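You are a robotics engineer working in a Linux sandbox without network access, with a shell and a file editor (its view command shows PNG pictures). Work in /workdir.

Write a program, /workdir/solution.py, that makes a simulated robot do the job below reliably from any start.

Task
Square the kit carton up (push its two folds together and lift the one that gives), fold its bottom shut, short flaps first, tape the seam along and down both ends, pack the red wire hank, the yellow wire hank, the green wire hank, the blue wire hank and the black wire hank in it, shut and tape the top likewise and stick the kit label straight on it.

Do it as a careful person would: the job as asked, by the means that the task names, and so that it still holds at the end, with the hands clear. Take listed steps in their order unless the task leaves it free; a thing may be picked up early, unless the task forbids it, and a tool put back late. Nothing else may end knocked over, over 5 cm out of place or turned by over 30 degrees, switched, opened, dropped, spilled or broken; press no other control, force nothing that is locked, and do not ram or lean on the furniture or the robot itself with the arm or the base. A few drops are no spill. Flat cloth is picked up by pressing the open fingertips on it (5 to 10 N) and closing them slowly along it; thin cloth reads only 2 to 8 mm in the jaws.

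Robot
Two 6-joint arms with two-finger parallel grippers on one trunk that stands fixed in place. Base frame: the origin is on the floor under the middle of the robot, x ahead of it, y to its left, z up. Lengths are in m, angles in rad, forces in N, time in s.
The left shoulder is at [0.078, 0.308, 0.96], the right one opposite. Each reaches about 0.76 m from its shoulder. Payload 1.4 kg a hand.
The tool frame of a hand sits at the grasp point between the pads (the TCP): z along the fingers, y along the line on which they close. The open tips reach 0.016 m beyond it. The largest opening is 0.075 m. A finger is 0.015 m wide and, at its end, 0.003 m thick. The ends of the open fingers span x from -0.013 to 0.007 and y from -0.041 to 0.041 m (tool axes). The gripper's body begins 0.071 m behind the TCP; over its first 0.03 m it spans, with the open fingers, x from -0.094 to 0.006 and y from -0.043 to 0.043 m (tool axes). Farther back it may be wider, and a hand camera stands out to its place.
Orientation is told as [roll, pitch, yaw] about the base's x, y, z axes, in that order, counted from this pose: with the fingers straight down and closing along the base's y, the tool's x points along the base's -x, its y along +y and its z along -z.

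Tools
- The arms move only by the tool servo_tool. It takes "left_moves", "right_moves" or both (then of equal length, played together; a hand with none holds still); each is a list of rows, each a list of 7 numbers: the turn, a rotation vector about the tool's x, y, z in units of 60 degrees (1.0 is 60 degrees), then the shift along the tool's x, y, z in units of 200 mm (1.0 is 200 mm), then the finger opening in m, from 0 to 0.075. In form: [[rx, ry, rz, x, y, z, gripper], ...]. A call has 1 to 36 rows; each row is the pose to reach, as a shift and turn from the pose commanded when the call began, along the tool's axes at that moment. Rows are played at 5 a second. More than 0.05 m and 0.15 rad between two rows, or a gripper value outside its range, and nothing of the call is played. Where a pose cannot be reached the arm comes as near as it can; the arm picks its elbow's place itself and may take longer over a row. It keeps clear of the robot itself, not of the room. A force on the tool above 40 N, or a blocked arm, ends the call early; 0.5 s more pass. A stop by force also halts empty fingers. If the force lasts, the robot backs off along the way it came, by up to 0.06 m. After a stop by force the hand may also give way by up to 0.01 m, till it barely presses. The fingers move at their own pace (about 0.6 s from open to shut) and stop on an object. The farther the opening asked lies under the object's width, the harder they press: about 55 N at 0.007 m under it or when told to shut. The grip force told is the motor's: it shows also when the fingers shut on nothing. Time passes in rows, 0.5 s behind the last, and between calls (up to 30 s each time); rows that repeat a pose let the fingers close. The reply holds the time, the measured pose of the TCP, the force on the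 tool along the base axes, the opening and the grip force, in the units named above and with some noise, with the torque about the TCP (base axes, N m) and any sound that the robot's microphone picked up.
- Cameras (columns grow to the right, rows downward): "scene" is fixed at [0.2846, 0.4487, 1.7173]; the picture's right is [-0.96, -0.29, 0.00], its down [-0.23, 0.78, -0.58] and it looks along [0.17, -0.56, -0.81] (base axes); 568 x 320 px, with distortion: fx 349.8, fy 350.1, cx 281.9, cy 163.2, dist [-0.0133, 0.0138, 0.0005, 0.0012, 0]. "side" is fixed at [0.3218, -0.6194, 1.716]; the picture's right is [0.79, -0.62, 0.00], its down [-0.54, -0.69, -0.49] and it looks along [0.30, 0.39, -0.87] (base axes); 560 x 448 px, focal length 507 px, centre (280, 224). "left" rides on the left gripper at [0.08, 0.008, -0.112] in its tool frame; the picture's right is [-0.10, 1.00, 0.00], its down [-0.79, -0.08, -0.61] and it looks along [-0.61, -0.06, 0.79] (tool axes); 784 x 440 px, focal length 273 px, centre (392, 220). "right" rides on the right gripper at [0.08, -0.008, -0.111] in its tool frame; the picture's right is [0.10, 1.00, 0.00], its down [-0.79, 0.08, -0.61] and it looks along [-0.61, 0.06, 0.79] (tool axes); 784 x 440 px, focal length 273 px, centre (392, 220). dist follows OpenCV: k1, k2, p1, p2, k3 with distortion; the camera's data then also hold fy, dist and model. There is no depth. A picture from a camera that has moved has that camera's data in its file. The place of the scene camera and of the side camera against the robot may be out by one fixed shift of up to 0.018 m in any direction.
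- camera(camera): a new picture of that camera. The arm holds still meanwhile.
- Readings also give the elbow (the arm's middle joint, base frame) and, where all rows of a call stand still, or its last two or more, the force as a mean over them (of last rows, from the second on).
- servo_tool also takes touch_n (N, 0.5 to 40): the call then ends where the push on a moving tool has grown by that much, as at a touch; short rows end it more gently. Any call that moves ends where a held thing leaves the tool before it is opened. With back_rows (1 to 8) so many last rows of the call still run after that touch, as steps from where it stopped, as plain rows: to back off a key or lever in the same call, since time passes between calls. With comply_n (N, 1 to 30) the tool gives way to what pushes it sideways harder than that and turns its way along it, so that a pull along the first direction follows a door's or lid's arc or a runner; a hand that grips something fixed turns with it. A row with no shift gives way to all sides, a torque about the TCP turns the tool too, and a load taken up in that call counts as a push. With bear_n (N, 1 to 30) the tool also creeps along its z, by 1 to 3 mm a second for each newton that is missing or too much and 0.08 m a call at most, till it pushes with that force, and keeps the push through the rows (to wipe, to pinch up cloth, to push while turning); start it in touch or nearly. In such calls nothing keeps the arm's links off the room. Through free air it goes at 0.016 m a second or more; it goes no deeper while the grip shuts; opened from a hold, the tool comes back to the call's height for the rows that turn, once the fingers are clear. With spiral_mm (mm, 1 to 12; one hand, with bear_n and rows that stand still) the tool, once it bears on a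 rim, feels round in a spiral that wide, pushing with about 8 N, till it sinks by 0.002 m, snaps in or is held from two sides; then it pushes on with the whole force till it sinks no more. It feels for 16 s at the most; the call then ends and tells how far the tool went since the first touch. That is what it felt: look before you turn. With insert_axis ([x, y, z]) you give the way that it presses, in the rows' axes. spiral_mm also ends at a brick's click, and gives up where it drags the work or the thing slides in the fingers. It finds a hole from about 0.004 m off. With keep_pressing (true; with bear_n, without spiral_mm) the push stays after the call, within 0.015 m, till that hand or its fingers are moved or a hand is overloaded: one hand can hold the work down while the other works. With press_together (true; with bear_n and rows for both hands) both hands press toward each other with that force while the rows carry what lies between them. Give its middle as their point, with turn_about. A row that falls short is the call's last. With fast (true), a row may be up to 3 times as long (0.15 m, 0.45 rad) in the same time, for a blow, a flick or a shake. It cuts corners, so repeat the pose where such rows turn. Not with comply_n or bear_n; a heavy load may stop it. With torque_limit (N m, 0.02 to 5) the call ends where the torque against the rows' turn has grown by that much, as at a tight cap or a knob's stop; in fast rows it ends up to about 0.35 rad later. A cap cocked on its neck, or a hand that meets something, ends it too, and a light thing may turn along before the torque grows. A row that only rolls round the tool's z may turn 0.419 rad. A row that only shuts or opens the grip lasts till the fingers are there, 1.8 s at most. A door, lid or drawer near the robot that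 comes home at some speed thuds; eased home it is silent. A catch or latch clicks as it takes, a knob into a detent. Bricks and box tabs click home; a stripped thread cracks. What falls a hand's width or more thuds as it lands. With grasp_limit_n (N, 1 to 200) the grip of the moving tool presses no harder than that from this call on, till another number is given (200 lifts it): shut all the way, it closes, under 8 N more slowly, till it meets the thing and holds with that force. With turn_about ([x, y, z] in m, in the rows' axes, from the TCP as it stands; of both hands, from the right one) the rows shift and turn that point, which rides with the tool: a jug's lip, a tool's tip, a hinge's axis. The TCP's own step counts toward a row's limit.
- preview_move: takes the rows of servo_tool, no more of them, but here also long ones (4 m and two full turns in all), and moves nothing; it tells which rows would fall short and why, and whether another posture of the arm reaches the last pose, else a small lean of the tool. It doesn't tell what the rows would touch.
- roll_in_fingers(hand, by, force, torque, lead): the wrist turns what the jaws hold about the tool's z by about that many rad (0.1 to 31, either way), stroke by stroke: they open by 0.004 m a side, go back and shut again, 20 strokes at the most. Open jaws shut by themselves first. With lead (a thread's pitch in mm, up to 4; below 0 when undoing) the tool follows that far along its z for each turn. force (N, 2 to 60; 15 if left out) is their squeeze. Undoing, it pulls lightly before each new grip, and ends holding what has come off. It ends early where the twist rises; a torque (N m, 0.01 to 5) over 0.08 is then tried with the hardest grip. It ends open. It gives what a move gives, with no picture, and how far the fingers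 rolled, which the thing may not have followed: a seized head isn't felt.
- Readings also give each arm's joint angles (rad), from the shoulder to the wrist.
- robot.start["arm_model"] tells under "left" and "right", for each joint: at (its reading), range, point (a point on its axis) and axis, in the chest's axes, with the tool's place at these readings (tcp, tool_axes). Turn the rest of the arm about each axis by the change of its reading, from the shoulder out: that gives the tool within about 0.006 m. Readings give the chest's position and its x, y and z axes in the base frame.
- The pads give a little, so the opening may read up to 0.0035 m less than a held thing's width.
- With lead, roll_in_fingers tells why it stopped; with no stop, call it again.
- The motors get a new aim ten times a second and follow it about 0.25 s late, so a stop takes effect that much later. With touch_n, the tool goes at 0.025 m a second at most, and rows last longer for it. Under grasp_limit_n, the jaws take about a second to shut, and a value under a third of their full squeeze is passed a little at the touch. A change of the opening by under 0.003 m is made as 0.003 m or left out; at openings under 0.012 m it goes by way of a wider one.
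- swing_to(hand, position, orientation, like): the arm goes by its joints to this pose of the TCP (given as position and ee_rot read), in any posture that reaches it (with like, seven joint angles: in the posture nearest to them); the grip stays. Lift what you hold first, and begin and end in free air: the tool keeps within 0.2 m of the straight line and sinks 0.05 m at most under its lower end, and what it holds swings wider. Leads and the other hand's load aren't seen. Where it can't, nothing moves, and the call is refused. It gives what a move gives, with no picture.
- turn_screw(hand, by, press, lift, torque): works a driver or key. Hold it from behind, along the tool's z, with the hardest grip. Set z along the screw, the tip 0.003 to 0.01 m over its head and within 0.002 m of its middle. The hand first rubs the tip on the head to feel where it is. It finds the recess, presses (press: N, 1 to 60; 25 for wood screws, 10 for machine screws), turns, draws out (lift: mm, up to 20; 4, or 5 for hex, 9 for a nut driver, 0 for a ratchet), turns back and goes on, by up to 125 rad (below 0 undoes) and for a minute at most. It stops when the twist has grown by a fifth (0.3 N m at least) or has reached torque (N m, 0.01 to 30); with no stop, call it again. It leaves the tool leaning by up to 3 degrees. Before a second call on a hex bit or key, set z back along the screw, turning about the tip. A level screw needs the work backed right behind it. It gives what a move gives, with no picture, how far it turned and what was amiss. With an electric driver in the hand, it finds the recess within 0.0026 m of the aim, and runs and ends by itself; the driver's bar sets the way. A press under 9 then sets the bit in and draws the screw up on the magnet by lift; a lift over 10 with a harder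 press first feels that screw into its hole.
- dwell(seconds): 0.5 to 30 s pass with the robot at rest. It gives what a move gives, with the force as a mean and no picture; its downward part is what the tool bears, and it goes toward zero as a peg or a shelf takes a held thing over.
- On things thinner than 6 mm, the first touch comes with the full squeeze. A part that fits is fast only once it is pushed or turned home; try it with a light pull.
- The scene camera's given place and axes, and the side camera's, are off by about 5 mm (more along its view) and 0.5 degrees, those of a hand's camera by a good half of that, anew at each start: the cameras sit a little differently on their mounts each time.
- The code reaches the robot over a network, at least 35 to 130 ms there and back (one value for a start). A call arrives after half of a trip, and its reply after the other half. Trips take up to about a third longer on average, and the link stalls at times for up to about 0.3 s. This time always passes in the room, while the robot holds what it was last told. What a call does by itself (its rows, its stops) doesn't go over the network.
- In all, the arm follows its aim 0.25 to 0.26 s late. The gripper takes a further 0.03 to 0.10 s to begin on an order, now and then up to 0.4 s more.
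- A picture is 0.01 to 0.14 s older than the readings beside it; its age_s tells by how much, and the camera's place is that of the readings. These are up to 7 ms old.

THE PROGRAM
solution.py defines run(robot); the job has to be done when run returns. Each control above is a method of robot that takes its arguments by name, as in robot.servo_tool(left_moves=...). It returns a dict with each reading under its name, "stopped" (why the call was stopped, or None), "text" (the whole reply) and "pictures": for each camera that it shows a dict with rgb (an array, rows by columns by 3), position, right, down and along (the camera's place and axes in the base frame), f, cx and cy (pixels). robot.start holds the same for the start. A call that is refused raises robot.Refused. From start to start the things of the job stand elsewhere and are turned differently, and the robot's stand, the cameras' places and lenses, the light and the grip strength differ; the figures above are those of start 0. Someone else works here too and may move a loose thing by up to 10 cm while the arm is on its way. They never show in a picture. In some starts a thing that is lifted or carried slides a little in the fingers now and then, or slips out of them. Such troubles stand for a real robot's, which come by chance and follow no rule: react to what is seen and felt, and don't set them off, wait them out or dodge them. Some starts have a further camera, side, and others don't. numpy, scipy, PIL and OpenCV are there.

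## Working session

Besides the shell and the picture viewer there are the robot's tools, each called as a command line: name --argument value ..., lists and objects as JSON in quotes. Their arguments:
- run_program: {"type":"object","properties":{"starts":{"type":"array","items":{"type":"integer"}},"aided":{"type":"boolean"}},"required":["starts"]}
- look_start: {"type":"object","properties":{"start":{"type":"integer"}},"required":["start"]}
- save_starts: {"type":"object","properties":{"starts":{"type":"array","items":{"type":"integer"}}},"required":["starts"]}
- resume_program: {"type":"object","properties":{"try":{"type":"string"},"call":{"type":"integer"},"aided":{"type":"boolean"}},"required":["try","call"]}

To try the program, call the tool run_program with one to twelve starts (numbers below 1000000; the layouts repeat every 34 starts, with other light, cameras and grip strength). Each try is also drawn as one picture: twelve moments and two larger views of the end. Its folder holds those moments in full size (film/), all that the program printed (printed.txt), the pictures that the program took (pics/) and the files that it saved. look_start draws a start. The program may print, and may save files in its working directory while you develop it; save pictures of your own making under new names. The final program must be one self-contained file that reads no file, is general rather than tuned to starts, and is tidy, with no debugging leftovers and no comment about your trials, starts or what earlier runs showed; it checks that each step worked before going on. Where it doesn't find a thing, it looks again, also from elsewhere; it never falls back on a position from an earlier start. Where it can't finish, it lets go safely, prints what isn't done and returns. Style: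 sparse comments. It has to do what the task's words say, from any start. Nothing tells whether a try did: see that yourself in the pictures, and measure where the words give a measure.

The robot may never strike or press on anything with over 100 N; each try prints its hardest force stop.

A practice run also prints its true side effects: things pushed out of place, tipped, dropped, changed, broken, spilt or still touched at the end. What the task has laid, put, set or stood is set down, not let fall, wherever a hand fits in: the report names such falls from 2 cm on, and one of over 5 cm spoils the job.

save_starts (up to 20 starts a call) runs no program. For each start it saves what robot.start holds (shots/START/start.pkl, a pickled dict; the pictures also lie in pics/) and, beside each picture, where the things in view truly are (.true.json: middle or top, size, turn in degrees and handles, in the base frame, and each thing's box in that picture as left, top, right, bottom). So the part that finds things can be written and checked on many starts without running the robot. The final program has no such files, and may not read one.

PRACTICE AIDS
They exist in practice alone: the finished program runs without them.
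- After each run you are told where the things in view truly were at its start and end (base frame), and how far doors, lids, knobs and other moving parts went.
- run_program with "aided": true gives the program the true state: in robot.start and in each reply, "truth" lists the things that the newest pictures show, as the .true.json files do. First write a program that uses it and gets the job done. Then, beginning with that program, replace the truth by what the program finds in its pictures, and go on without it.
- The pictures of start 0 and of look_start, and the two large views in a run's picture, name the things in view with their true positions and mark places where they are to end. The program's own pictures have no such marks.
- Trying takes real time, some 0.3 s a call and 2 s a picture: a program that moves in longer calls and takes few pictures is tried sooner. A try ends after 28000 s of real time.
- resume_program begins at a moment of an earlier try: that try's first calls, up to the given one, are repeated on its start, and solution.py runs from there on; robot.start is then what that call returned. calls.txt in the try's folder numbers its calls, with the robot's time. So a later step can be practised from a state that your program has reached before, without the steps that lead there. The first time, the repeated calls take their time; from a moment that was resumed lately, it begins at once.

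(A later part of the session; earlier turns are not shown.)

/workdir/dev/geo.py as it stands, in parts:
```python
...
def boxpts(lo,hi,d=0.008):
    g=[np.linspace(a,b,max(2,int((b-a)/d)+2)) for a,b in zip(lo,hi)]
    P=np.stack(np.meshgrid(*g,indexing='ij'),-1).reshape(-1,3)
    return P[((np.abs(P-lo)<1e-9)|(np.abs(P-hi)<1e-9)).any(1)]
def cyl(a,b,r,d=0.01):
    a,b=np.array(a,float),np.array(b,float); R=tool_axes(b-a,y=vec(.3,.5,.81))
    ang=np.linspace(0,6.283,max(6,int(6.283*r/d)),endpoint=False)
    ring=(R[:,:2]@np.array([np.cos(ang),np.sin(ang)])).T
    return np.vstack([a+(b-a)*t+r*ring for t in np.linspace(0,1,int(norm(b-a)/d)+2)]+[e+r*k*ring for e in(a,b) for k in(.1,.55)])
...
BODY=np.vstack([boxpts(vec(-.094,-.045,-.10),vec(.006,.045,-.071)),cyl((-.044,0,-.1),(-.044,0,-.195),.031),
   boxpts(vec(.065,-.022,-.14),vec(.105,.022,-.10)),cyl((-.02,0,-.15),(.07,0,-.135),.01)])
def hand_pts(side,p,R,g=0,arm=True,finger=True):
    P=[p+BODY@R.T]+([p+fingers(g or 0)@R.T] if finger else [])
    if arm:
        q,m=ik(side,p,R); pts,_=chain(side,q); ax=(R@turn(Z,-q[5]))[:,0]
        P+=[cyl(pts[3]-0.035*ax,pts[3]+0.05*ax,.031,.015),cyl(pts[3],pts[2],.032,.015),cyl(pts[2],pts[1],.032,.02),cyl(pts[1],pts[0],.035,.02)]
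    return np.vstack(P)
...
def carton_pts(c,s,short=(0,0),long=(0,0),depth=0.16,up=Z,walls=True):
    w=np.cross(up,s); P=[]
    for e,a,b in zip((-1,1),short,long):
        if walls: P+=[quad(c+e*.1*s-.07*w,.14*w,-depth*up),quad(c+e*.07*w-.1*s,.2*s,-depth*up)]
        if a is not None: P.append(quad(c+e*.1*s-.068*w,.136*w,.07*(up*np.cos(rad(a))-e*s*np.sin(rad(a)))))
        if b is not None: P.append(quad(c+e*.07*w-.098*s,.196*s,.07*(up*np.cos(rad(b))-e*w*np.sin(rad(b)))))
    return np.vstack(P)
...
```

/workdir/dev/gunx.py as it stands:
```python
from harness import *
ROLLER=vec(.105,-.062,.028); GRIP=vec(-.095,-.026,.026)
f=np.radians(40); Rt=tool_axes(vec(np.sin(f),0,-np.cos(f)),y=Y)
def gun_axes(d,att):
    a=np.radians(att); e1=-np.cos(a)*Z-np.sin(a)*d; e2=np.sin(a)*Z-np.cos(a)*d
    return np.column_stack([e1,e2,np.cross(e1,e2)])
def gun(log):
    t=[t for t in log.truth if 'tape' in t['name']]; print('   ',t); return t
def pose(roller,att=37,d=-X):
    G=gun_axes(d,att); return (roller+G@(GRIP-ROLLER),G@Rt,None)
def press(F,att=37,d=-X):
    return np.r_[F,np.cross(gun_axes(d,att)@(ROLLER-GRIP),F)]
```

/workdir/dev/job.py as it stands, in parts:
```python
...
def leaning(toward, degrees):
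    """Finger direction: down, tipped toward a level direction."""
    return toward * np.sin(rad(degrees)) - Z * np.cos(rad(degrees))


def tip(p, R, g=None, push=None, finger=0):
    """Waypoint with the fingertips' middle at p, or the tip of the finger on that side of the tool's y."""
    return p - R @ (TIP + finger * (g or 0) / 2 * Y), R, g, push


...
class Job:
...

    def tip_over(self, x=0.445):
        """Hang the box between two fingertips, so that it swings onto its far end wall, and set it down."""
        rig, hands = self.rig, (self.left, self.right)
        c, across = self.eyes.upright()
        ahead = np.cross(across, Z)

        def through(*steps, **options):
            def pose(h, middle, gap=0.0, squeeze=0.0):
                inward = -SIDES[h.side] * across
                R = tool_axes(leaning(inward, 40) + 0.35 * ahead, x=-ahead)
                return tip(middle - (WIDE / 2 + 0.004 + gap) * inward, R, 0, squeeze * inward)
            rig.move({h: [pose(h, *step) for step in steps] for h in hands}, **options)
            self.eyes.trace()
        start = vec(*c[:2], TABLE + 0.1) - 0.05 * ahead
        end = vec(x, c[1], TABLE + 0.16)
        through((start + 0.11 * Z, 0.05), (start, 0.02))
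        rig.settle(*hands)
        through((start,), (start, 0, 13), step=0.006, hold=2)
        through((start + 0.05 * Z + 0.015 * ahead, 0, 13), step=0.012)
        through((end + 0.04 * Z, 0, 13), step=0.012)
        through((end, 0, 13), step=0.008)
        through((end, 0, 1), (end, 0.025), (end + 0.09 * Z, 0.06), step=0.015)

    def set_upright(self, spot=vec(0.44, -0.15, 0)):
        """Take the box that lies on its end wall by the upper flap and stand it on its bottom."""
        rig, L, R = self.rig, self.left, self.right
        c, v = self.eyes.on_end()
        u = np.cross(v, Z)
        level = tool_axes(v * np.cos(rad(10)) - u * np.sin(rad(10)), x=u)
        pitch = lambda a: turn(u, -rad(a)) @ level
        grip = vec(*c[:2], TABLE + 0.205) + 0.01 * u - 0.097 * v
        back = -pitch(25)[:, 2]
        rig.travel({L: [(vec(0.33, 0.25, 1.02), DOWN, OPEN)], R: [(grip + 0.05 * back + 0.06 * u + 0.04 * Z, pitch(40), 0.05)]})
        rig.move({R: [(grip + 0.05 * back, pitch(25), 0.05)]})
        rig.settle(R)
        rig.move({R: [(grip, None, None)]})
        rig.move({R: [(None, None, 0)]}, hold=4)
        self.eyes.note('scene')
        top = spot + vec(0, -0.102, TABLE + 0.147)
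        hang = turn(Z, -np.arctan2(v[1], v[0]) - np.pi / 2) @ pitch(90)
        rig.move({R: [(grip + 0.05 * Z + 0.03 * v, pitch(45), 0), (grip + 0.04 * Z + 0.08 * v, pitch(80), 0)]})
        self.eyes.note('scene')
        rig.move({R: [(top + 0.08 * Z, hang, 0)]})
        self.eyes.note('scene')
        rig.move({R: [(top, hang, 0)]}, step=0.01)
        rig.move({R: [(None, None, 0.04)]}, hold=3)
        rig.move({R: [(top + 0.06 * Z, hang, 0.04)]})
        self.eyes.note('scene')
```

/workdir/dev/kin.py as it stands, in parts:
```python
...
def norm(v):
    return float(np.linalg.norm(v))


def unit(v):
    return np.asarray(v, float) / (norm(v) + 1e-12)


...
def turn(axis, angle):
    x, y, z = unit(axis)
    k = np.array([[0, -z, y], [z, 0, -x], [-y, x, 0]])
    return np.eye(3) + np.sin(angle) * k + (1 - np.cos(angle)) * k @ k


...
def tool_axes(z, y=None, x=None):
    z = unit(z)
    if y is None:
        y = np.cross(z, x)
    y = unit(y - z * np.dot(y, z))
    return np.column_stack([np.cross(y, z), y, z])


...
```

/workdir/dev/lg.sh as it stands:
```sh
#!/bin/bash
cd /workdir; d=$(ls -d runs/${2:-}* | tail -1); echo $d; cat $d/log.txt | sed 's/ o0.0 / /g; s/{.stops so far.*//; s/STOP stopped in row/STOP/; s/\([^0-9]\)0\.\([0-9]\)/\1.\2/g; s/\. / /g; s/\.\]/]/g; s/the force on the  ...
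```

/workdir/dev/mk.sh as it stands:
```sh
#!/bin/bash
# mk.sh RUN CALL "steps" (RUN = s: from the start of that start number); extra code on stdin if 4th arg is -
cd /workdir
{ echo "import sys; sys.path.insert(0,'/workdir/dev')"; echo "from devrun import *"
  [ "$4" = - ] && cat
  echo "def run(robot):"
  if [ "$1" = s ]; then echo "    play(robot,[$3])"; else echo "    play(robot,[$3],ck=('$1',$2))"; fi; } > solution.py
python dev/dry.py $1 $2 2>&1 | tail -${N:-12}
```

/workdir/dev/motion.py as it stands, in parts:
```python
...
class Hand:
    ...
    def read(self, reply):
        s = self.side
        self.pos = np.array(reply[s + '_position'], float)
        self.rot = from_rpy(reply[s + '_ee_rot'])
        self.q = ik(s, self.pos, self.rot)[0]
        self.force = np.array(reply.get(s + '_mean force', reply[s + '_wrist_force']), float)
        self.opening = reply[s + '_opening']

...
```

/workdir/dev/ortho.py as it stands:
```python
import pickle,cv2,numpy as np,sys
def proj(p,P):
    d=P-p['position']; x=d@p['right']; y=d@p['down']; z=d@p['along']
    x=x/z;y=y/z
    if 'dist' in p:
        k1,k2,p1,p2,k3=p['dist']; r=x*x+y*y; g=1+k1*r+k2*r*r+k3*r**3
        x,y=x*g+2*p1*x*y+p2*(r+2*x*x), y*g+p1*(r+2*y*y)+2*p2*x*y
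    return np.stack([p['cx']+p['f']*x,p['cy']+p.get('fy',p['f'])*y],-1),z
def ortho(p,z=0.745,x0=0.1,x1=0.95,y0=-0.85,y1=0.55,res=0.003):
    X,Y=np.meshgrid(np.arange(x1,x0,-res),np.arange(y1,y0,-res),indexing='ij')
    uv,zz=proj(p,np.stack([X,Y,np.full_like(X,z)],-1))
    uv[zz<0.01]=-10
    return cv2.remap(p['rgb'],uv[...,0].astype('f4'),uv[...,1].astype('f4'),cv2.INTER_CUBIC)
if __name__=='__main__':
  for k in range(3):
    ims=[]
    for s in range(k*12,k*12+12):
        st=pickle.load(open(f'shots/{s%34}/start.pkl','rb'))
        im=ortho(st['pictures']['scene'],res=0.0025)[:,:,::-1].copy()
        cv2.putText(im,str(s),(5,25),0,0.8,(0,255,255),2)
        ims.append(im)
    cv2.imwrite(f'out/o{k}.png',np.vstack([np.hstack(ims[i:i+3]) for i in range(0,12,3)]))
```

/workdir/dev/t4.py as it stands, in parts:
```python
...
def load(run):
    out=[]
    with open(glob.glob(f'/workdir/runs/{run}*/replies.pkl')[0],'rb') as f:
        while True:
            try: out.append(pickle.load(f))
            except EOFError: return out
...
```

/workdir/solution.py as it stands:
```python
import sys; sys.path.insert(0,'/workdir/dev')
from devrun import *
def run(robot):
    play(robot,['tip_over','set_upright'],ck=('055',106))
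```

View /workdir/out/a.png

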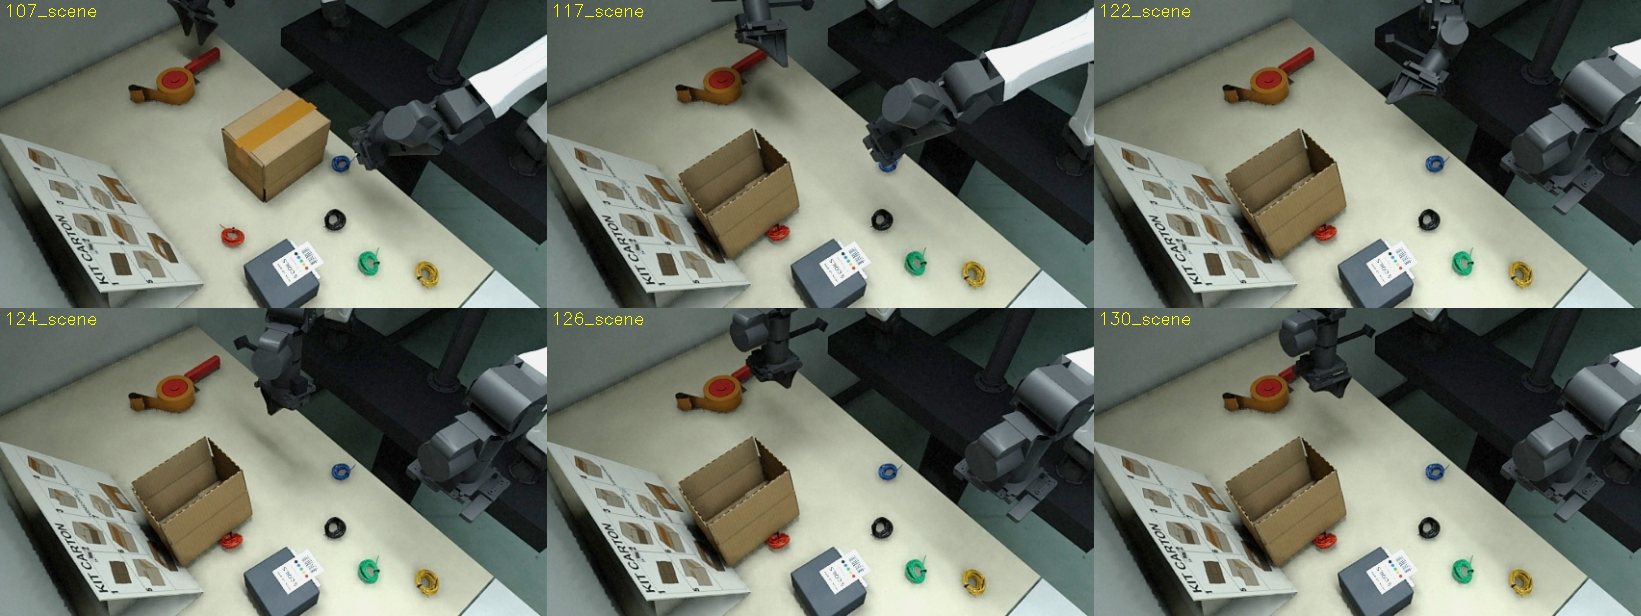

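```bash
cd /workdir; python - <<'E'
s=open('dev/job.py').read()
i=s.index("    def tip_over("); j=s.index("    def set_upright(")
t=s[i:j].replace("0, 13)","0, 8)").replace("leaning(inward, 40)","leaning(inward, 44)").replace("TABLE + 0.1) - 0.05 * ahead","TABLE + 0.094) - 0.055 * ahead").replace("TABLE + 0.16)","TABLE + 0.17)").replace("x=0.445","x=0.42")
t=t.replace("        through((end + 0.04 * Z, 0, 8), step=0.012)\n","        through((start + 0.09 * Z + 0.025 * ahead, 0, 8), (start + 0.128 * Z + 0.025 * ahead, 0, 8), (end + 0.052 * Z, 0, 8), step=0.012, hold=3)\n")
open('dev/job.py','w').write(s[:i]+t+s[j:])
E
dev/mk.sh 055 106 "'tip_over','set_upright'"
```

```text
6 line 254 gap 0.215 {'l': 0.04, 'r': 0.47}
dry run ok
```

resume_program --try "runs/055_start20" --call 106 --aided true

```text
start 20: the program ran to its end; ended at 230 s after 23 calls; force stops 0; side effects: none; picture: runs/063_start20/film.png
truly, at the start (base frame, m): kit carton middle [0.497, -0.132, 0.742], turned -83.0 degrees; wire hank middle [0.654, -0.028, 0.753], turned -131.0 degrees; kit carton inside top [0.458, -0.137, 0.813], turned -83.0 degrees; wire hank middle [0.385, 0.316, 0.753], turned -86.0 degrees; wire hank middle [0.45, 0.219, 0.753], turned 1.0 degrees; wire hank middle [0.305, -0.012, 0.753], turned -104.0 degrees; wire hank middle [0.444, 0.095, 0.753], turned 32.0 degrees; kit label middle [0.598, 0.134, 0.815], turned -96.0 degrees; kit carton left bottom flap middle [0.416, -0.112, 0.748], turned to 0.0 degrees (shut 90.0, open 0.0); kit carton front bottom flap middle [0.416, -0.142, 0.742], turned to 0.0 degrees (shut 90.0, open 0.0); kit carton back bottom flap middle [0.434, -0.281, 0.751], turned to 0.0 degrees (shut 90.0, open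 0.0); kit carton left wall middle [0.493, -0.102, 0.748], turned to 2.0 degrees (shut 90.0, open 0.0); kit carton right bottom flap middle [0.442, -0.31, 0.744], turned to -0.0 degrees (shut 90.0, open 0.0); kit carton back wall middle [0.515, -0.27, 0.751], turned to 178.0 degrees (shut 90.0, open 0.0); kit carton right wall middle [0.518, -0.3, 0.744], turned to 2.0 degrees (shut 90.0, open 0.0); kit carton left top flap middle [0.57, -0.092, 0.748], turned to 0.0 degrees (shut 90.0, open 0.0)
truly, at the end (base frame, m): kit carton middle [0.511, -0.153, 0.787], turned -89.0 degrees; wire hank middle [0.654, -0.028, 0.753], turned -131.0 degrees; kit carton inside top [0.44, -0.155, 0.748], turned -89.0 degrees; wire hank middle [0.385, 0.316, 0.753], turned -86.0 degrees; wire hank middle [0.45, 0.219, 0.753], turned 1.0 degrees; wire hank middle [0.305, -0.012, 0.753], turned -104.0 degrees; wire hank middle [0.444, 0.095, 0.753], turned 32.0 degrees; kit label middle [0.598, 0.134, 0.815], turned -96.0 degrees; kit carton right top flap middle [0.442, -0.257, 0.865], turned to -4.3 degrees (shut 90.0, open 0.0); kit carton front top flap middle [0.511, -0.153, 0.869], turned to 1.0 degrees (shut 90.0, open 0.0); kit carton back top flap middle [0.368, -0.151, 0.869], turned to 1.0 degrees (shut 90.0, open 0.0); kit carton right wall middle [0.442, -0.254, 0.787], turned to 92.6 degrees (shut 90.0, open 0.0); kit carton back wall middle [0.368, -0.151, 0.787], turned to 87.4 degrees (shut 90.0, open 0.0); kit carton right bottom flap middle [0.443, -0.218, 0.746], turned to 89.9 degrees (shut 90.0, open 0.0); kit carton left top flap middle [0.437, -0.051, 0.865], turned to 0.5 degrees (shut 90.0, open 0.0); kit carton front bottom flap middle [0.476, -0.154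, 0.742], turned to 90.2 degrees (shut 90.0, open 0.0)
truly, parts that move: kit carton left bottom flap turns from 90 (shut) to 0 (open) degrees: 0 at the start, 0 to 90 on the way, 90 at the end; kit carton front bottom flap turns from 90 (shut) to 0 (open) degrees: 0 at the start, 0 to 90.3 on the way, 90.2 at the end; kit carton back bottom flap turns from 90 (shut) to 0 (open) degrees: 0 at the start, 0 to 90.2 on the way, 90.1 at the end; kit carton left wall turns from 90 (shut) to 0 (open) degrees: 2 at the start, 2 to 2 on the way, 2 at the end; kit carton right bottom flap turns from 90 (shut) to 0 (open) degrees: -0 at the start, -0 to 90 on the way, 89.9 at the end; kit carton back wall turns from 90 (shut) to 0 (open) degrees: 178 at the start, 87.4 to 178 on the way, 87.4 at the end; kit carton right wall turns from 90 (shut) to 0 (open) degrees: 2 at the start, 2 to 92.6 on the way, 92.6 at the end; kit carton left top flap turns from 90 (shut) to 0 (open) degrees: 0 at the start, 0 to 0.5 on the way, 0.5 at the end
```

```bash
cd /workdir; dev/lg.sh 200; python dev/sheet.py 063 3 0.7
```

```text
runs/063_start20
== tip_over
#107 cam scene (1.2s)
   box [ .438 -.123  .9  ] [-.017  1     0   ]
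#108 t192.2  L[.372 -.019 .84 ][-.79 -.23 .26] F[1 1 5] e[-1 2 -5][0 0 0] R[.369 -.214 .841][.79 -.23 -.22] F[0 -3 4] e[-8 13 -4][0 0 0]
      C[.437, -.051, .856] yaw-179.0 tilt90 FBF=90 FTF=2 KBF=90 KTF=1 RBF=90 RW=93
      G-c [.063, .065] {'top': [.438, -.123, .896], 'yaw': -179.0}
#109 t193.1 swing_to R[.378 -.228 .846][.79 -.26 -.23] F[-6 3 1] o.0
#110 t194.1  L[.375 -.021 .845][-.8 -.24 .26] F[0 2 -5] e[2 -1 1][0 0 0]
#111 t196.1  L[.373 -.044 .846][-.8 -.24 .25] F[-7 12 3] e[-1 -4 2][0 0 0] R[.374 -.205 .845][.8 -.24 -.22] F[6 -9 -2] e[-2 3 1][0 0 0]
      C[.438, -.05, .856] yaw180.0 tilt90 FBF=90 FTF=1 KBF=90 KTF=1 RBF=90 RW=93
      G-c [.06, .059] {'top': [.438, -.121, .896], 'yaw': 180.0}
#112 t198.0  L[.387 -.043 .892][-.8 -.24 .25] F[-2 5 -6] e[-1 -3 -2][0 0 -1] R[.39 -.205 .894][.8 -.23 -.22] F[-0 -7 -6] e[-1 3 0][1 0 0]
      C[.457, -.049, .88] yaw180.0 tilt88 FBF=90 FTF=1 KBF=90 KTF=1 RBF=90 RW=93
      G-c [.062, .059] {'top': [.469, -.12, .92], 'yaw': 180.0}
#113 t201.3  L[.405 -.042 .964][-.78 -.23 .24] F[-10 10 -3] e[-5 -3 -8][1 1 -1] R[.412 -.203 .973][.81 -.23 -.22] F[-9 -5 -2] e[-1 4 1][1 0 0]
      C[.427, -.058, .874] yaw38.0 tilt83 FBF=90 FTF=1 KBF=90 KTF=1 RBF=90 RW=93
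      G-c [.081, .089] {'top': [.466, -.13, .877], 'yaw': 38.0}
#114 t203.5  L[.412 -.042 .921][-.81 -.24 .25] F[1 6 4] e[1 -3 1][-1 0 -1] R[.411 -.204 .918][.79 -.22 -.22] F[-1 -8 4] e[-2 3 -2][0 1 0]
      C[.442, -.059, .842] yaw86.0 tilt82 FBF=90 FTF=1 KBF=90 KTF=1 LBF=90 RBF=90 RW=93
      G-c [.072, .07] []
#115 t206.4  L[.41 .02 1.011][-.8 -.25 .25] F[-0 -1 -5] e[1 -1 1][0 0 0] R[.415 -.267 1.008][.8 -.24 -.22] F[-7 5 -3] e[1 0 -2][0 0 0]
      C[.444, -.054, .844] yaw84.0 tilt87 FBF=90 FTF=1 KBF=90 KTF=1 LBF=90 RBF=90 RW=93
      G-c [.159, .155] []
CHECKPOINT 115
== set_upright
#116 cam scene (1.3s)
   on end [array([ .437, -.121,  .945]), array([ .36 , -.113,  .945])]
#117 t211.4  L[.332 .249 1.019][0 -0 -0] F[-0 -1 -5] o.0747 e[2 -1 -1][0 0 0] R[.289 -.184 1.008][-.88 -.12 1.6 ] F[2 3 4] o.0502 e[1 1 2][0 0 0]
      C[.444, -.054, .844] yaw84.0 tilt87 FBF=90 FTF=1 KBF=90 KTF=1 RBF=90 RW=93
#118 t212.9  R[.294 -.125 .965][-1.13 -.07 1.62] F[0 -1 4] o.0502 e[0 0 -1][0 0 0]
#119 t214.1  R[.339 -.121 .946][-1.14 -.07 1.62] F[-4 -1 4] o.0502 e[0 0 1][0 0 0]
#120 t216.3  R[.348 -.115 .968][-1.22 -.1 1.62] F[-2 0 5] o.0028 e[9 6 23][2 -4 -1]
      C[.452, -.055, .845] yaw62.0 tilt88 FBF=90 FTF=1 KBF=90 KTF=1 RBF=90 RTF=-19 RW=93
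#121 cam scene (1.2s)
#122 t219.3  R[.42 -.13 .982][-.18 -.17 1.49] F[-9 -4 -6] o.0025 e[1 0 -3][0 0 0]
      C[.353, -.053, .852] yaw-4.0 tilt86 FBF=90 FTF=1 KBF=90 KTF=1 LTF=0 RBF=90 RTF=-9 RW=93
#123 cam scene (1.2s)
#124 t223.1  R[.439 -.255 .964][-.01 -.16 0 ] F[-12 -1 -4] o.0025 e[-1 -3 -3][-1 1 0]
      C[.509, -.163, .847] yaw-87.0 tilt85 FBF=90 FTF=1 KBF=90 KTF=1 RBF=90 RTF=-10 RW=93
#125 cam scene (1.2s)
#126 t225.7  R[.439 -.255 .887][-.01 -.17 -0 ] F[0 -0 4] o.0025 e[-1 -3 0][-1 0 0]
      C[.512, -.154, .787] yaw-89.0 tilt86 FBF=90 FTF=1 KBF=90 KTF=1 LTF=0 RBF=90 RW=93
#127 t228.1  R[.44 -.254 .888][-.01 -.17 -0 ] F[2 1 1] o.0397 e[0 -2 1][-1 0 0]
      C[.511, -.153, .787] yaw-89.0 tilt90 FBF=90 FTF=1 KBF=90 KTF=1 LTF=0 RBF=90 RTF=-4 RW=93
#128 t229.5  R[.443 -.254 .95 ][-.01 -.19 -.01] F[-0 0 -4] o.0397 e[3 -2 3][-1 -1 0]
#129 cam scene (1.0s)
CHECKPOINT 129
/workdir/runs/063_start20 6
```

View /workdir/out/a.png

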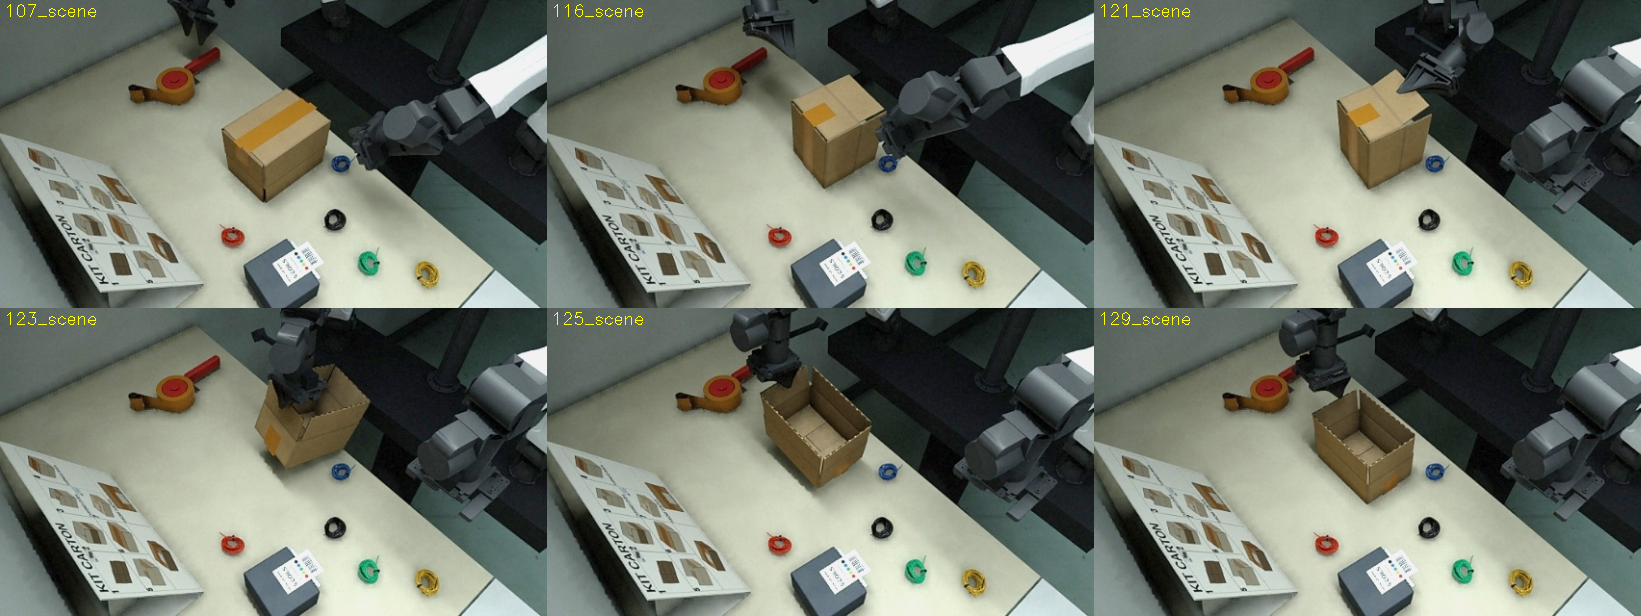

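```bash
cd /workdir; cat > dev/lay.py <<'E'
import json,glob,numpy as np,cv2,pickle,sys
sys.path.insert(0,'/workdir/dev')
from ortho import ortho
def things(s):
    out=[]
    for f in sorted(glob.glob(f'/workdir/shots/{s}/pics/*.true.json')):
        for t in json.load(open(f))['things']:
            if not any(t['name']==o['name'] and np.allclose(t.get('centre',t.get('top',0)),o.get('centre',o.get('top',0))) for o in out): out.append(t)
    return out
if __name__=='__main__':
  for k,rng in enumerate((range(0,18),range(18,34))):
    ims=[]
    for s in rng:
        st=pickle.load(open(f'/workdir/shots/{s}/start.pkl','rb')); res=0.004
        P=st['pictures']; im=ortho(P['scene'],x0=0.12,x1=0.92,y0=-0.8,y1=0.6,res=res)
        for n in('side','right'):
            if n in P:
                o=ortho(P[n],x0=0.12,x1=0.92,y0=-0.8,y1=0.6,res=res); m=im.sum(2)==0; im[m]=o[m]
        im=im[:,:,::-1].copy(); px=lambda x,y:(int((0.6-y)/res),int((0.92-x)/res))
        for t in things(s):
            if 'hank' in t['name']: cv2.circle(im,px(*t['centre'][:2]),9,(255,0,255),1)
        cv2.drawMarker(im,px(0.44,-0.15),(0,0,255),0,12); cv2.drawMarker(im,px(0.44,0),(255,0,0),0,8)
        cv2.putText(im,str(s)+('s' if 'side' in P else ''),(3,18),0,0.6,(0,255,255),2); ims.append(im)
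    while len(ims)%4: ims.append(ims[0]*0)
    cv2.imwrite(f'/workdir/out/l{k}.png',np.vstack([np.hstack(ims[i:i+4]) for i in range(0,len(ims),4)]))
E
python dev/lay.py; python - <<'E'
import sys; sys.path.insert(0,'/workdir/dev')
from lay import *
for t in things(20):
    if 'carton' not in t['name']: print(t)
E
```

```text
{'name': 'wire hank', 'centre': [0.654, -0.028, 0.753], 'size': [0.05, 0.061, 0.026], 'yaw': -131.0, 'tilt': 0, 'foot_top_z': [0.74, 0.766]}
{'name': 'wire hank', 'centre': [0.385, 0.316, 0.753], 'size': [0.054, 0.059, 0.026], 'yaw': -86.0, 'tilt': 0, 'foot_top_z': [0.74, 0.766], 'box': [477, 128, 518, 172]}
{'name': 'wire hank', 'centre': [0.45, 0.219, 0.753], 'size': [0.065, 0.052, 0.026], 'yaw': 1.0, 'tilt': 0, 'foot_top_z': [0.74, 0.766], 'box': [410, 186, 443, 217]}
{'name': 'wire hank', 'centre': [0.305, -0.012, 0.753], 'size': [0.048, 0.068, 0.026], 'yaw': -104.0, 'tilt': 0, 'foot_top_z': [0.74, 0.766], 'box': [219, 95, 261, 147]}
{'name': 'wire hank', 'centre': [0.444, 0.095, 0.753], 'size': [0.065, 0.046, 0.026], 'yaw': 32.0, 'tilt': 0, 'foot_top_z': [0.74, 0.766], 'box': [328, 185, 363, 227]}
{'name': 'kit label', 'centre': [0.598, 0.134, 0.815], 'size': [0.056, 0.09, 0.0], 'yaw': -96.0, 'tilt': 0, 'foot_top_z': [0.814, 0.816], 'box': [366, 279, 401, 312]}
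```

View /workdir/out/l0.png

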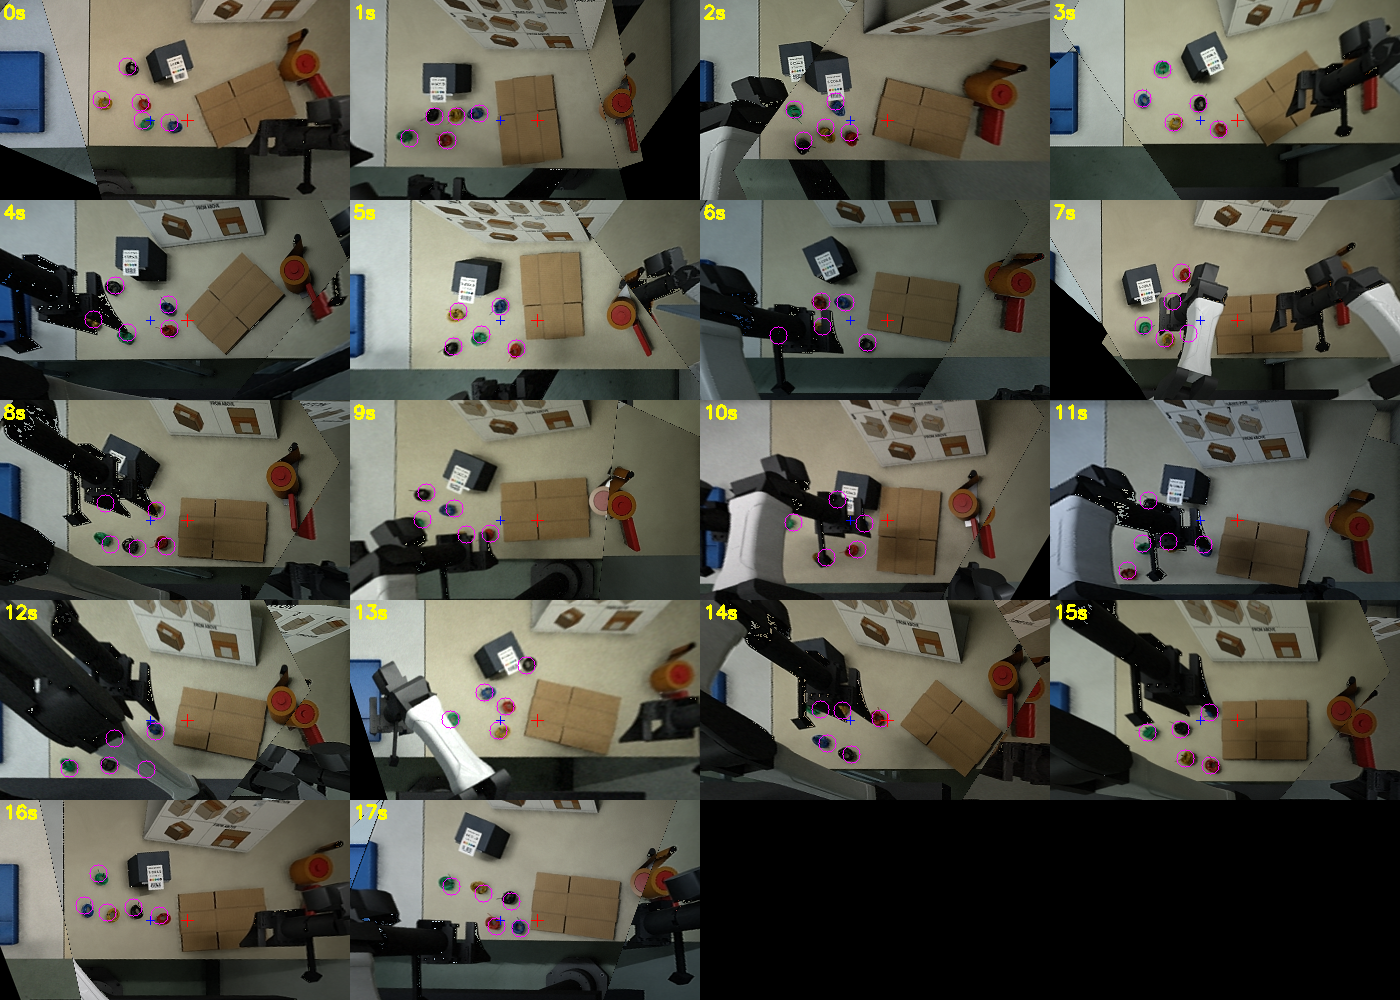

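View /workdir/out/l1.png

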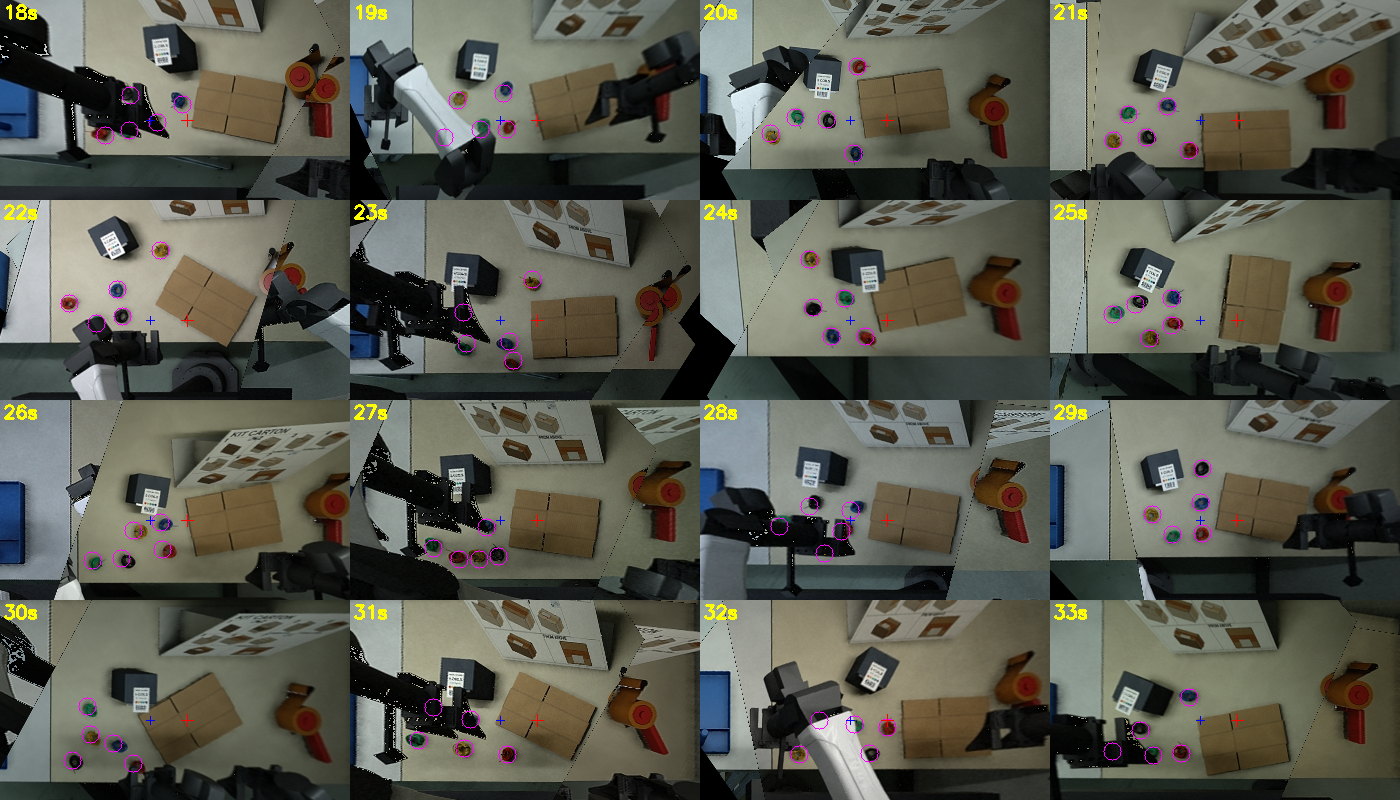

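```bash
cd /workdir; python - <<'E'
import sys; sys.path.insert(0,'/workdir/dev')
from lay import *
L=np.array([.06,.3]);R=np.array([.06,-.3])
for s in range(34):
    T=things(s); H=[np.array(t['centre'][:2]) for t in T if 'hank' in t['name']]; lab=[t for t in T if 'label' in t['name']]; c=[t for t in T if t['name']=='kit carton']
    far=[(h.tolist(),round(np.linalg.norm(h-L),2),round(np.linalg.norm(h-R),2)) for h in H if np.linalg.norm(h-L)>0.58]
    l=np.array(lab[0]['centre'][:2]) if lab else None
    print(s,len(H),'C',c[0]['centre'][:2],c[0]['yaw'],'lab',l,lab and lab[0]['yaw'],lab and (round(np.linalg.norm(l-L),2),round(np.linalg.norm(l-R),2)),'far',far,sep=' ')
E
python dev/crop.py 0 0 0 0 0 1 2>/dev/null; ls shots/20/pics
```

```text
0 5 C [0.487, -0.304] -66.0 lab [ 0.631 -0.057] -72.0 (np.float64(0.67), np.float64(0.62)) far [([0.656, 0.089], np.float64(0.63), np.float64(0.71))]
000_left.json
000_left.png
000_left.true.json
000_right.json
000_right.png
000_right.true.json
000_scene.json
000_scene.png
000_scene.true.json
000_side.json
000_side.png
000_side.true.jsonTraceback (most recent call last):
  File "<stdin>", line 8, in <module>
IndexError: list index out of range
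```

```bash
cd /workdir; python - <<'E' | sed 's/np.float64//g; s/[(),]//g; s/0\./\./g'
import sys; sys.path.insert(0,'/workdir/dev')
from lay import *
L=np.array([.06,.3]);R=np.array([.06,-.3])
for s in range(34):
    T=things(s); H=[np.array(t['centre'][:2]) for t in T if 'hank' in t['name']]; lab=[t for t in T if 'label' in t['name']]; c=[t for t in T if t['name']=='kit carton']
    far=[(h.round(2).tolist(),round(np.linalg.norm(h-L),2),round(np.linalg.norm(h-R),2)) for h in H if np.linalg.norm(h-L)>0.59]
    l=np.array(lab[0]['centre'][:2]) if lab else None
    print(s,len(H),'C',c and np.round(c[0]['centre'][:2],2),c and int(c[0]['yaw']),'lab',lab and l.round(2),lab and int(lab[0]['yaw']),lab and (round(np.linalg.norm(l-L),2),round(np.linalg.norm(l-R),2)),'far',*far,sep=' ')
E
```

```text
0 5 C [ .49 -.3 ] -66 lab [ .63 -.06] -72 .67 .62 far [.66 .09] .63 .71
1 5 C [] [] lab [.56 .17] -90 .52 .69 far
2 5 C [ .49 -.21] -104 lab [.62 .12] -83 .59 .7 far
3 5 C [ .48 -.28] -57 lab [ .63 -.01] -65 .65 .64 far [.64 .15] .6 .74
4 5 C [ .46 -.29] -45 lab [ .62 -.01] -92 .64 .63 far
5 5 C [ .47 -.22] 4 lab [.59 .06] -98 .58 .64 far
6 5 C [ .51 -.18] -99 lab [.63 .03] -65 .63 .66 far
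7 5 C [ .43 -.15] -88 lab [.54 .24] -77 .48 .73 far [.63 .07] .61 .68
8 5 C [ .4  -.23] -93 lab [.58 .04] -115 .59 .62 far
9 5 C [ .48 -.11] -86 lab [.6 .1] -114 .57 .67 far
10 5 C [ .33 -.25] -5 lab [ .51 -.07] -99 .58 .5 far
11 5 C [ .34 -.17] -100 lab [.54 .05] -98 .54 .59 far
12 5 C [ .43 -.2 ] -101 lab [.52 .2 ] -124 .47 .68 far
13 5 C [ .47 -.21] -104 lab [.64 .02] -63 .65 .66 far [.66 -.11] .72 .63
14 5 C [ .45 -.36] -129 lab [.6  .06] -81 .59 .64 far
15 5 C [ .4  -.18] -90 lab [.51 .07] -90 .5 .59 far
16 5 C [ .45 -.21] -86 lab [.6  .03] -86 .6 .64 far
17 5 C [ .5  -.24] -96 lab [.7  .05] -111 .69 .73 far
18 5 C [ .5  -.29] -101 lab [ .64 -.14] -83 .73 .6 far [.5 -.13] .62 .48
19 5 C [ .48 -.23] -76 lab [.6  .13] -97 .57 .69 far
20 5 C [ .5  -.13] -83 lab [.6  .13] -96 .56 .69 far [.65 -.03] .68 .65
21 5 C [ .35 -.11] -88 lab [.59 .22] -107 .54 .74 far
22 5 C [ .55 -.16] -120 lab [.72 .1 ] -62 .69 .77 far [.72 -.04] .74 .71
23 5 C [ .42 -.23] -88 lab [.57 .07] -96 .56 .63 far [.6 -.13] .69 .57
24 5 C [ .53 -.19] -78 lab [.63 .  ] -84 .64 .65 far [.68 .16] .64 .77
25 5 C [ .44 -.19] -7 lab [.6  .27] -115 .54 .78 far
26 5 C [ .43 -.23] -80 lab [.52 .06] -100 .52 .58 far
27 5 C [ .43 -.15] -98 lab [.54 .09] -86 .53 .62 far
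28 5 C [ .45 -.16] -100 lab [.58 .1 ] -98 .56 .66 far
29 5 C [ .5  -.18] -101 lab [.6  .15] -77 .56 .7 far [.65 -.01] .66 .66
30 5 C [ .42 -.08] -59 lab [.55 .11] -91 .53 .64 far
31 5 C [ .49 -.11] -115 lab [.54 .09] -94 .52 .62 far
32 5 C [ .41 -.31] -88 lab [ .58 -.04] -118 .62 .58 far
33 5 C [ .34 -.1 ] -79 lab [.48 .2 ] -114 .43 .66 far
```

```bash
cd /workdir; python - <<'E'
s=open('dev/geo.py').read()
s=s.replace("   boxpts(vec(.065,-.022,-.14),vec(.105,.022,-.10)),cyl((-.02,0,-.15),(.07,0,-.135),.01)])",
"   boxpts(vec(-.022,-.024,-.026),vec(.022,.024,0))@turn(Y,-0.658).T+vec(.08,0,-.112),cyl((-.02,0,-.15),(.07,0,-.138),.008)])")
open('dev/geo.py','w').write(s)
E
cat > /tmp/a.py <<'E'
import sys; sys.path.insert(0,'/workdir/dev')
from devrun import *
from geo import *
import itertools
for c in (vec(.42,-.07,0),vec(.42,-.11,0),vec(.46,-.03,0)):
  rd=unit(c-vec(.06,.3,0)); s=np.cross(Z,rd); c=c+0.832*Z
  C=cKDTree(carton_pts(c,s,depth=0.085))
  print(c,norm((c-vec(.06,.3,0))[:2]))
  for a,b in((.058,.031),(.058,-.031),(-.058,.031),(-.058,-.031),(.02,0)):
    best=[]
    for pit,rol,yw in itertools.product((0,.07,.14,.22),np.arange(-.3,.31,.075),(-.15,0,.15)):
        e=np.sign(a)*s; R=tool_axes(-Z+pit*e+rol*rd,x=turn(Z,yw)@e); p=tip(vec(*c[:2],0.762)+a*s+b*rd,R)[0]
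        m=ik('left',p,R)[1]
        if m>0.02:
            P=hand_pts('left',p,R,0.055); best.append((round(float(C.query(P[P[:,2]>0.80])[0].min()),3),pit,round(float(rol),2),yw,round(float(m),2)))
    print('  ',a,b,sorted(best)[::-1][:3])
E
python /tmp/a.py; python - <<'E'
import cv2,numpy as np
ims=[]
for s,n in((20,'left'),(5,'left')):
    im=cv2.imread(f'/workdir/shots/{s}/pics/000_{n}.png')[::-1,::-1]; ims.append(im)
cv2.imwrite('/workdir/out/a.png',np.hstack(ims))
E
```

```text
[ 0.42  -0.07   0.832] 0.5162363799656122
   0.058 0.031 [(0.007, 0.14, 0.23, -0.15, 0.35), (0.007, 0.07, 0.23, 0, 0.34), (0.007, 0, 0.23, 0, 0.34)]
   0.058 -0.031 [(0.004, 0.07, -0.15, 0.15, 0.04), (0.004, 0.07, -0.15, 0, 0.09), (0.004, 0, -0.15, 0, 0.08)]
   -0.058 0.031 [(0.007, 0.14, 0.23, 0.15, 0.35), (0.007, 0.07, 0.23, 0, 0.34), (0.007, 0, 0.23, 0, 0.34)]
   -0.058 -0.031 [(0.004, 0.07, -0.15, 0, 0.09), (0.004, 0.07, -0.15, -0.15, 0.04), (0.004, 0, -0.15, 0, 0.08)]
   0.02 0 [(0.004, 0.22, 0.0, 0, 0.1), (0.004, 0.07, 0.08, 0.15, 0.23), (0.004, 0.07, -0.07, -0.15, 0.02)]
[ 0.42  -0.11   0.832] 0.5456189146281496
   0.058 0.031 [(0.007, 0.14, 0.23, -0.15, 0.15), (0.007, 0.07, 0.23, 0, 0.1), (0.007, 0, 0.23, 0, 0.1)]
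   0.058 -0.031 [(0.003, 0, 0.15, 0.15, 0.4), (0.003, 0, 0.15, 0, 0.45), (0.003, 0, 0.15, -0.15, 0.31)]
   -0.058 0.031 [(0.007, 0.14, 0.23, 0.15, 0.15), (0.007, 0.07, 0.23, 0, 0.1), (0.007, 0, 0.23, 0, 0.1)]
   -0.058 -0.031 [(0.003, 0, 0.15, -0.15, 0.4), (0.003, 0, -0.07, 0.15, 0.04), (0.002, 0.22, 0.08, 0.15, 0.34)]
   0.02 0 [(0.003, 0.22, 0.08, -0.15, 0.06), (0.003, 0.14, 0.08, 0, 0.03), (0.003, 0.07, 0.08, 0, 0.04)]
[ 0.46  -0.03   0.832] 0.518555686498567
   0.058 0.031 [(0.007, 0.14, 0.23, -0.15, 0.35), (0.007, 0.07, 0.23, 0, 0.32), (0.007, 0, 0.23, 0, 0.32)]
   0.058 -0.031 [(0.004, 0.07, -0.15, 0.15, 0.02), (0.004, 0.07, -0.15, 0, 0.07), (0.004, 0, -0.15, 0, 0.06)]
   -0.058 0.031 [(0.007, 0.14, 0.23, 0.15, 0.35), (0.007, 0.07, 0.23, 0, 0.32), (0.007, 0, 0.23, 0, 0.32)]
   -0.058 -0.031 [(0.004, 0.07, -0.15, 0, 0.07), (0.004, 0.07, -0.15, -0.15, 0.02), (0.004, 0, -0.15, 0, 0.06)]
   0.02 0 [(0.004, 0.22, 0.0, 0, 0.08), (0.004, 0.07, 0.08, 0.15, 0.21), (0.003, 0.22, 0.08, 0, 0.23)]
```

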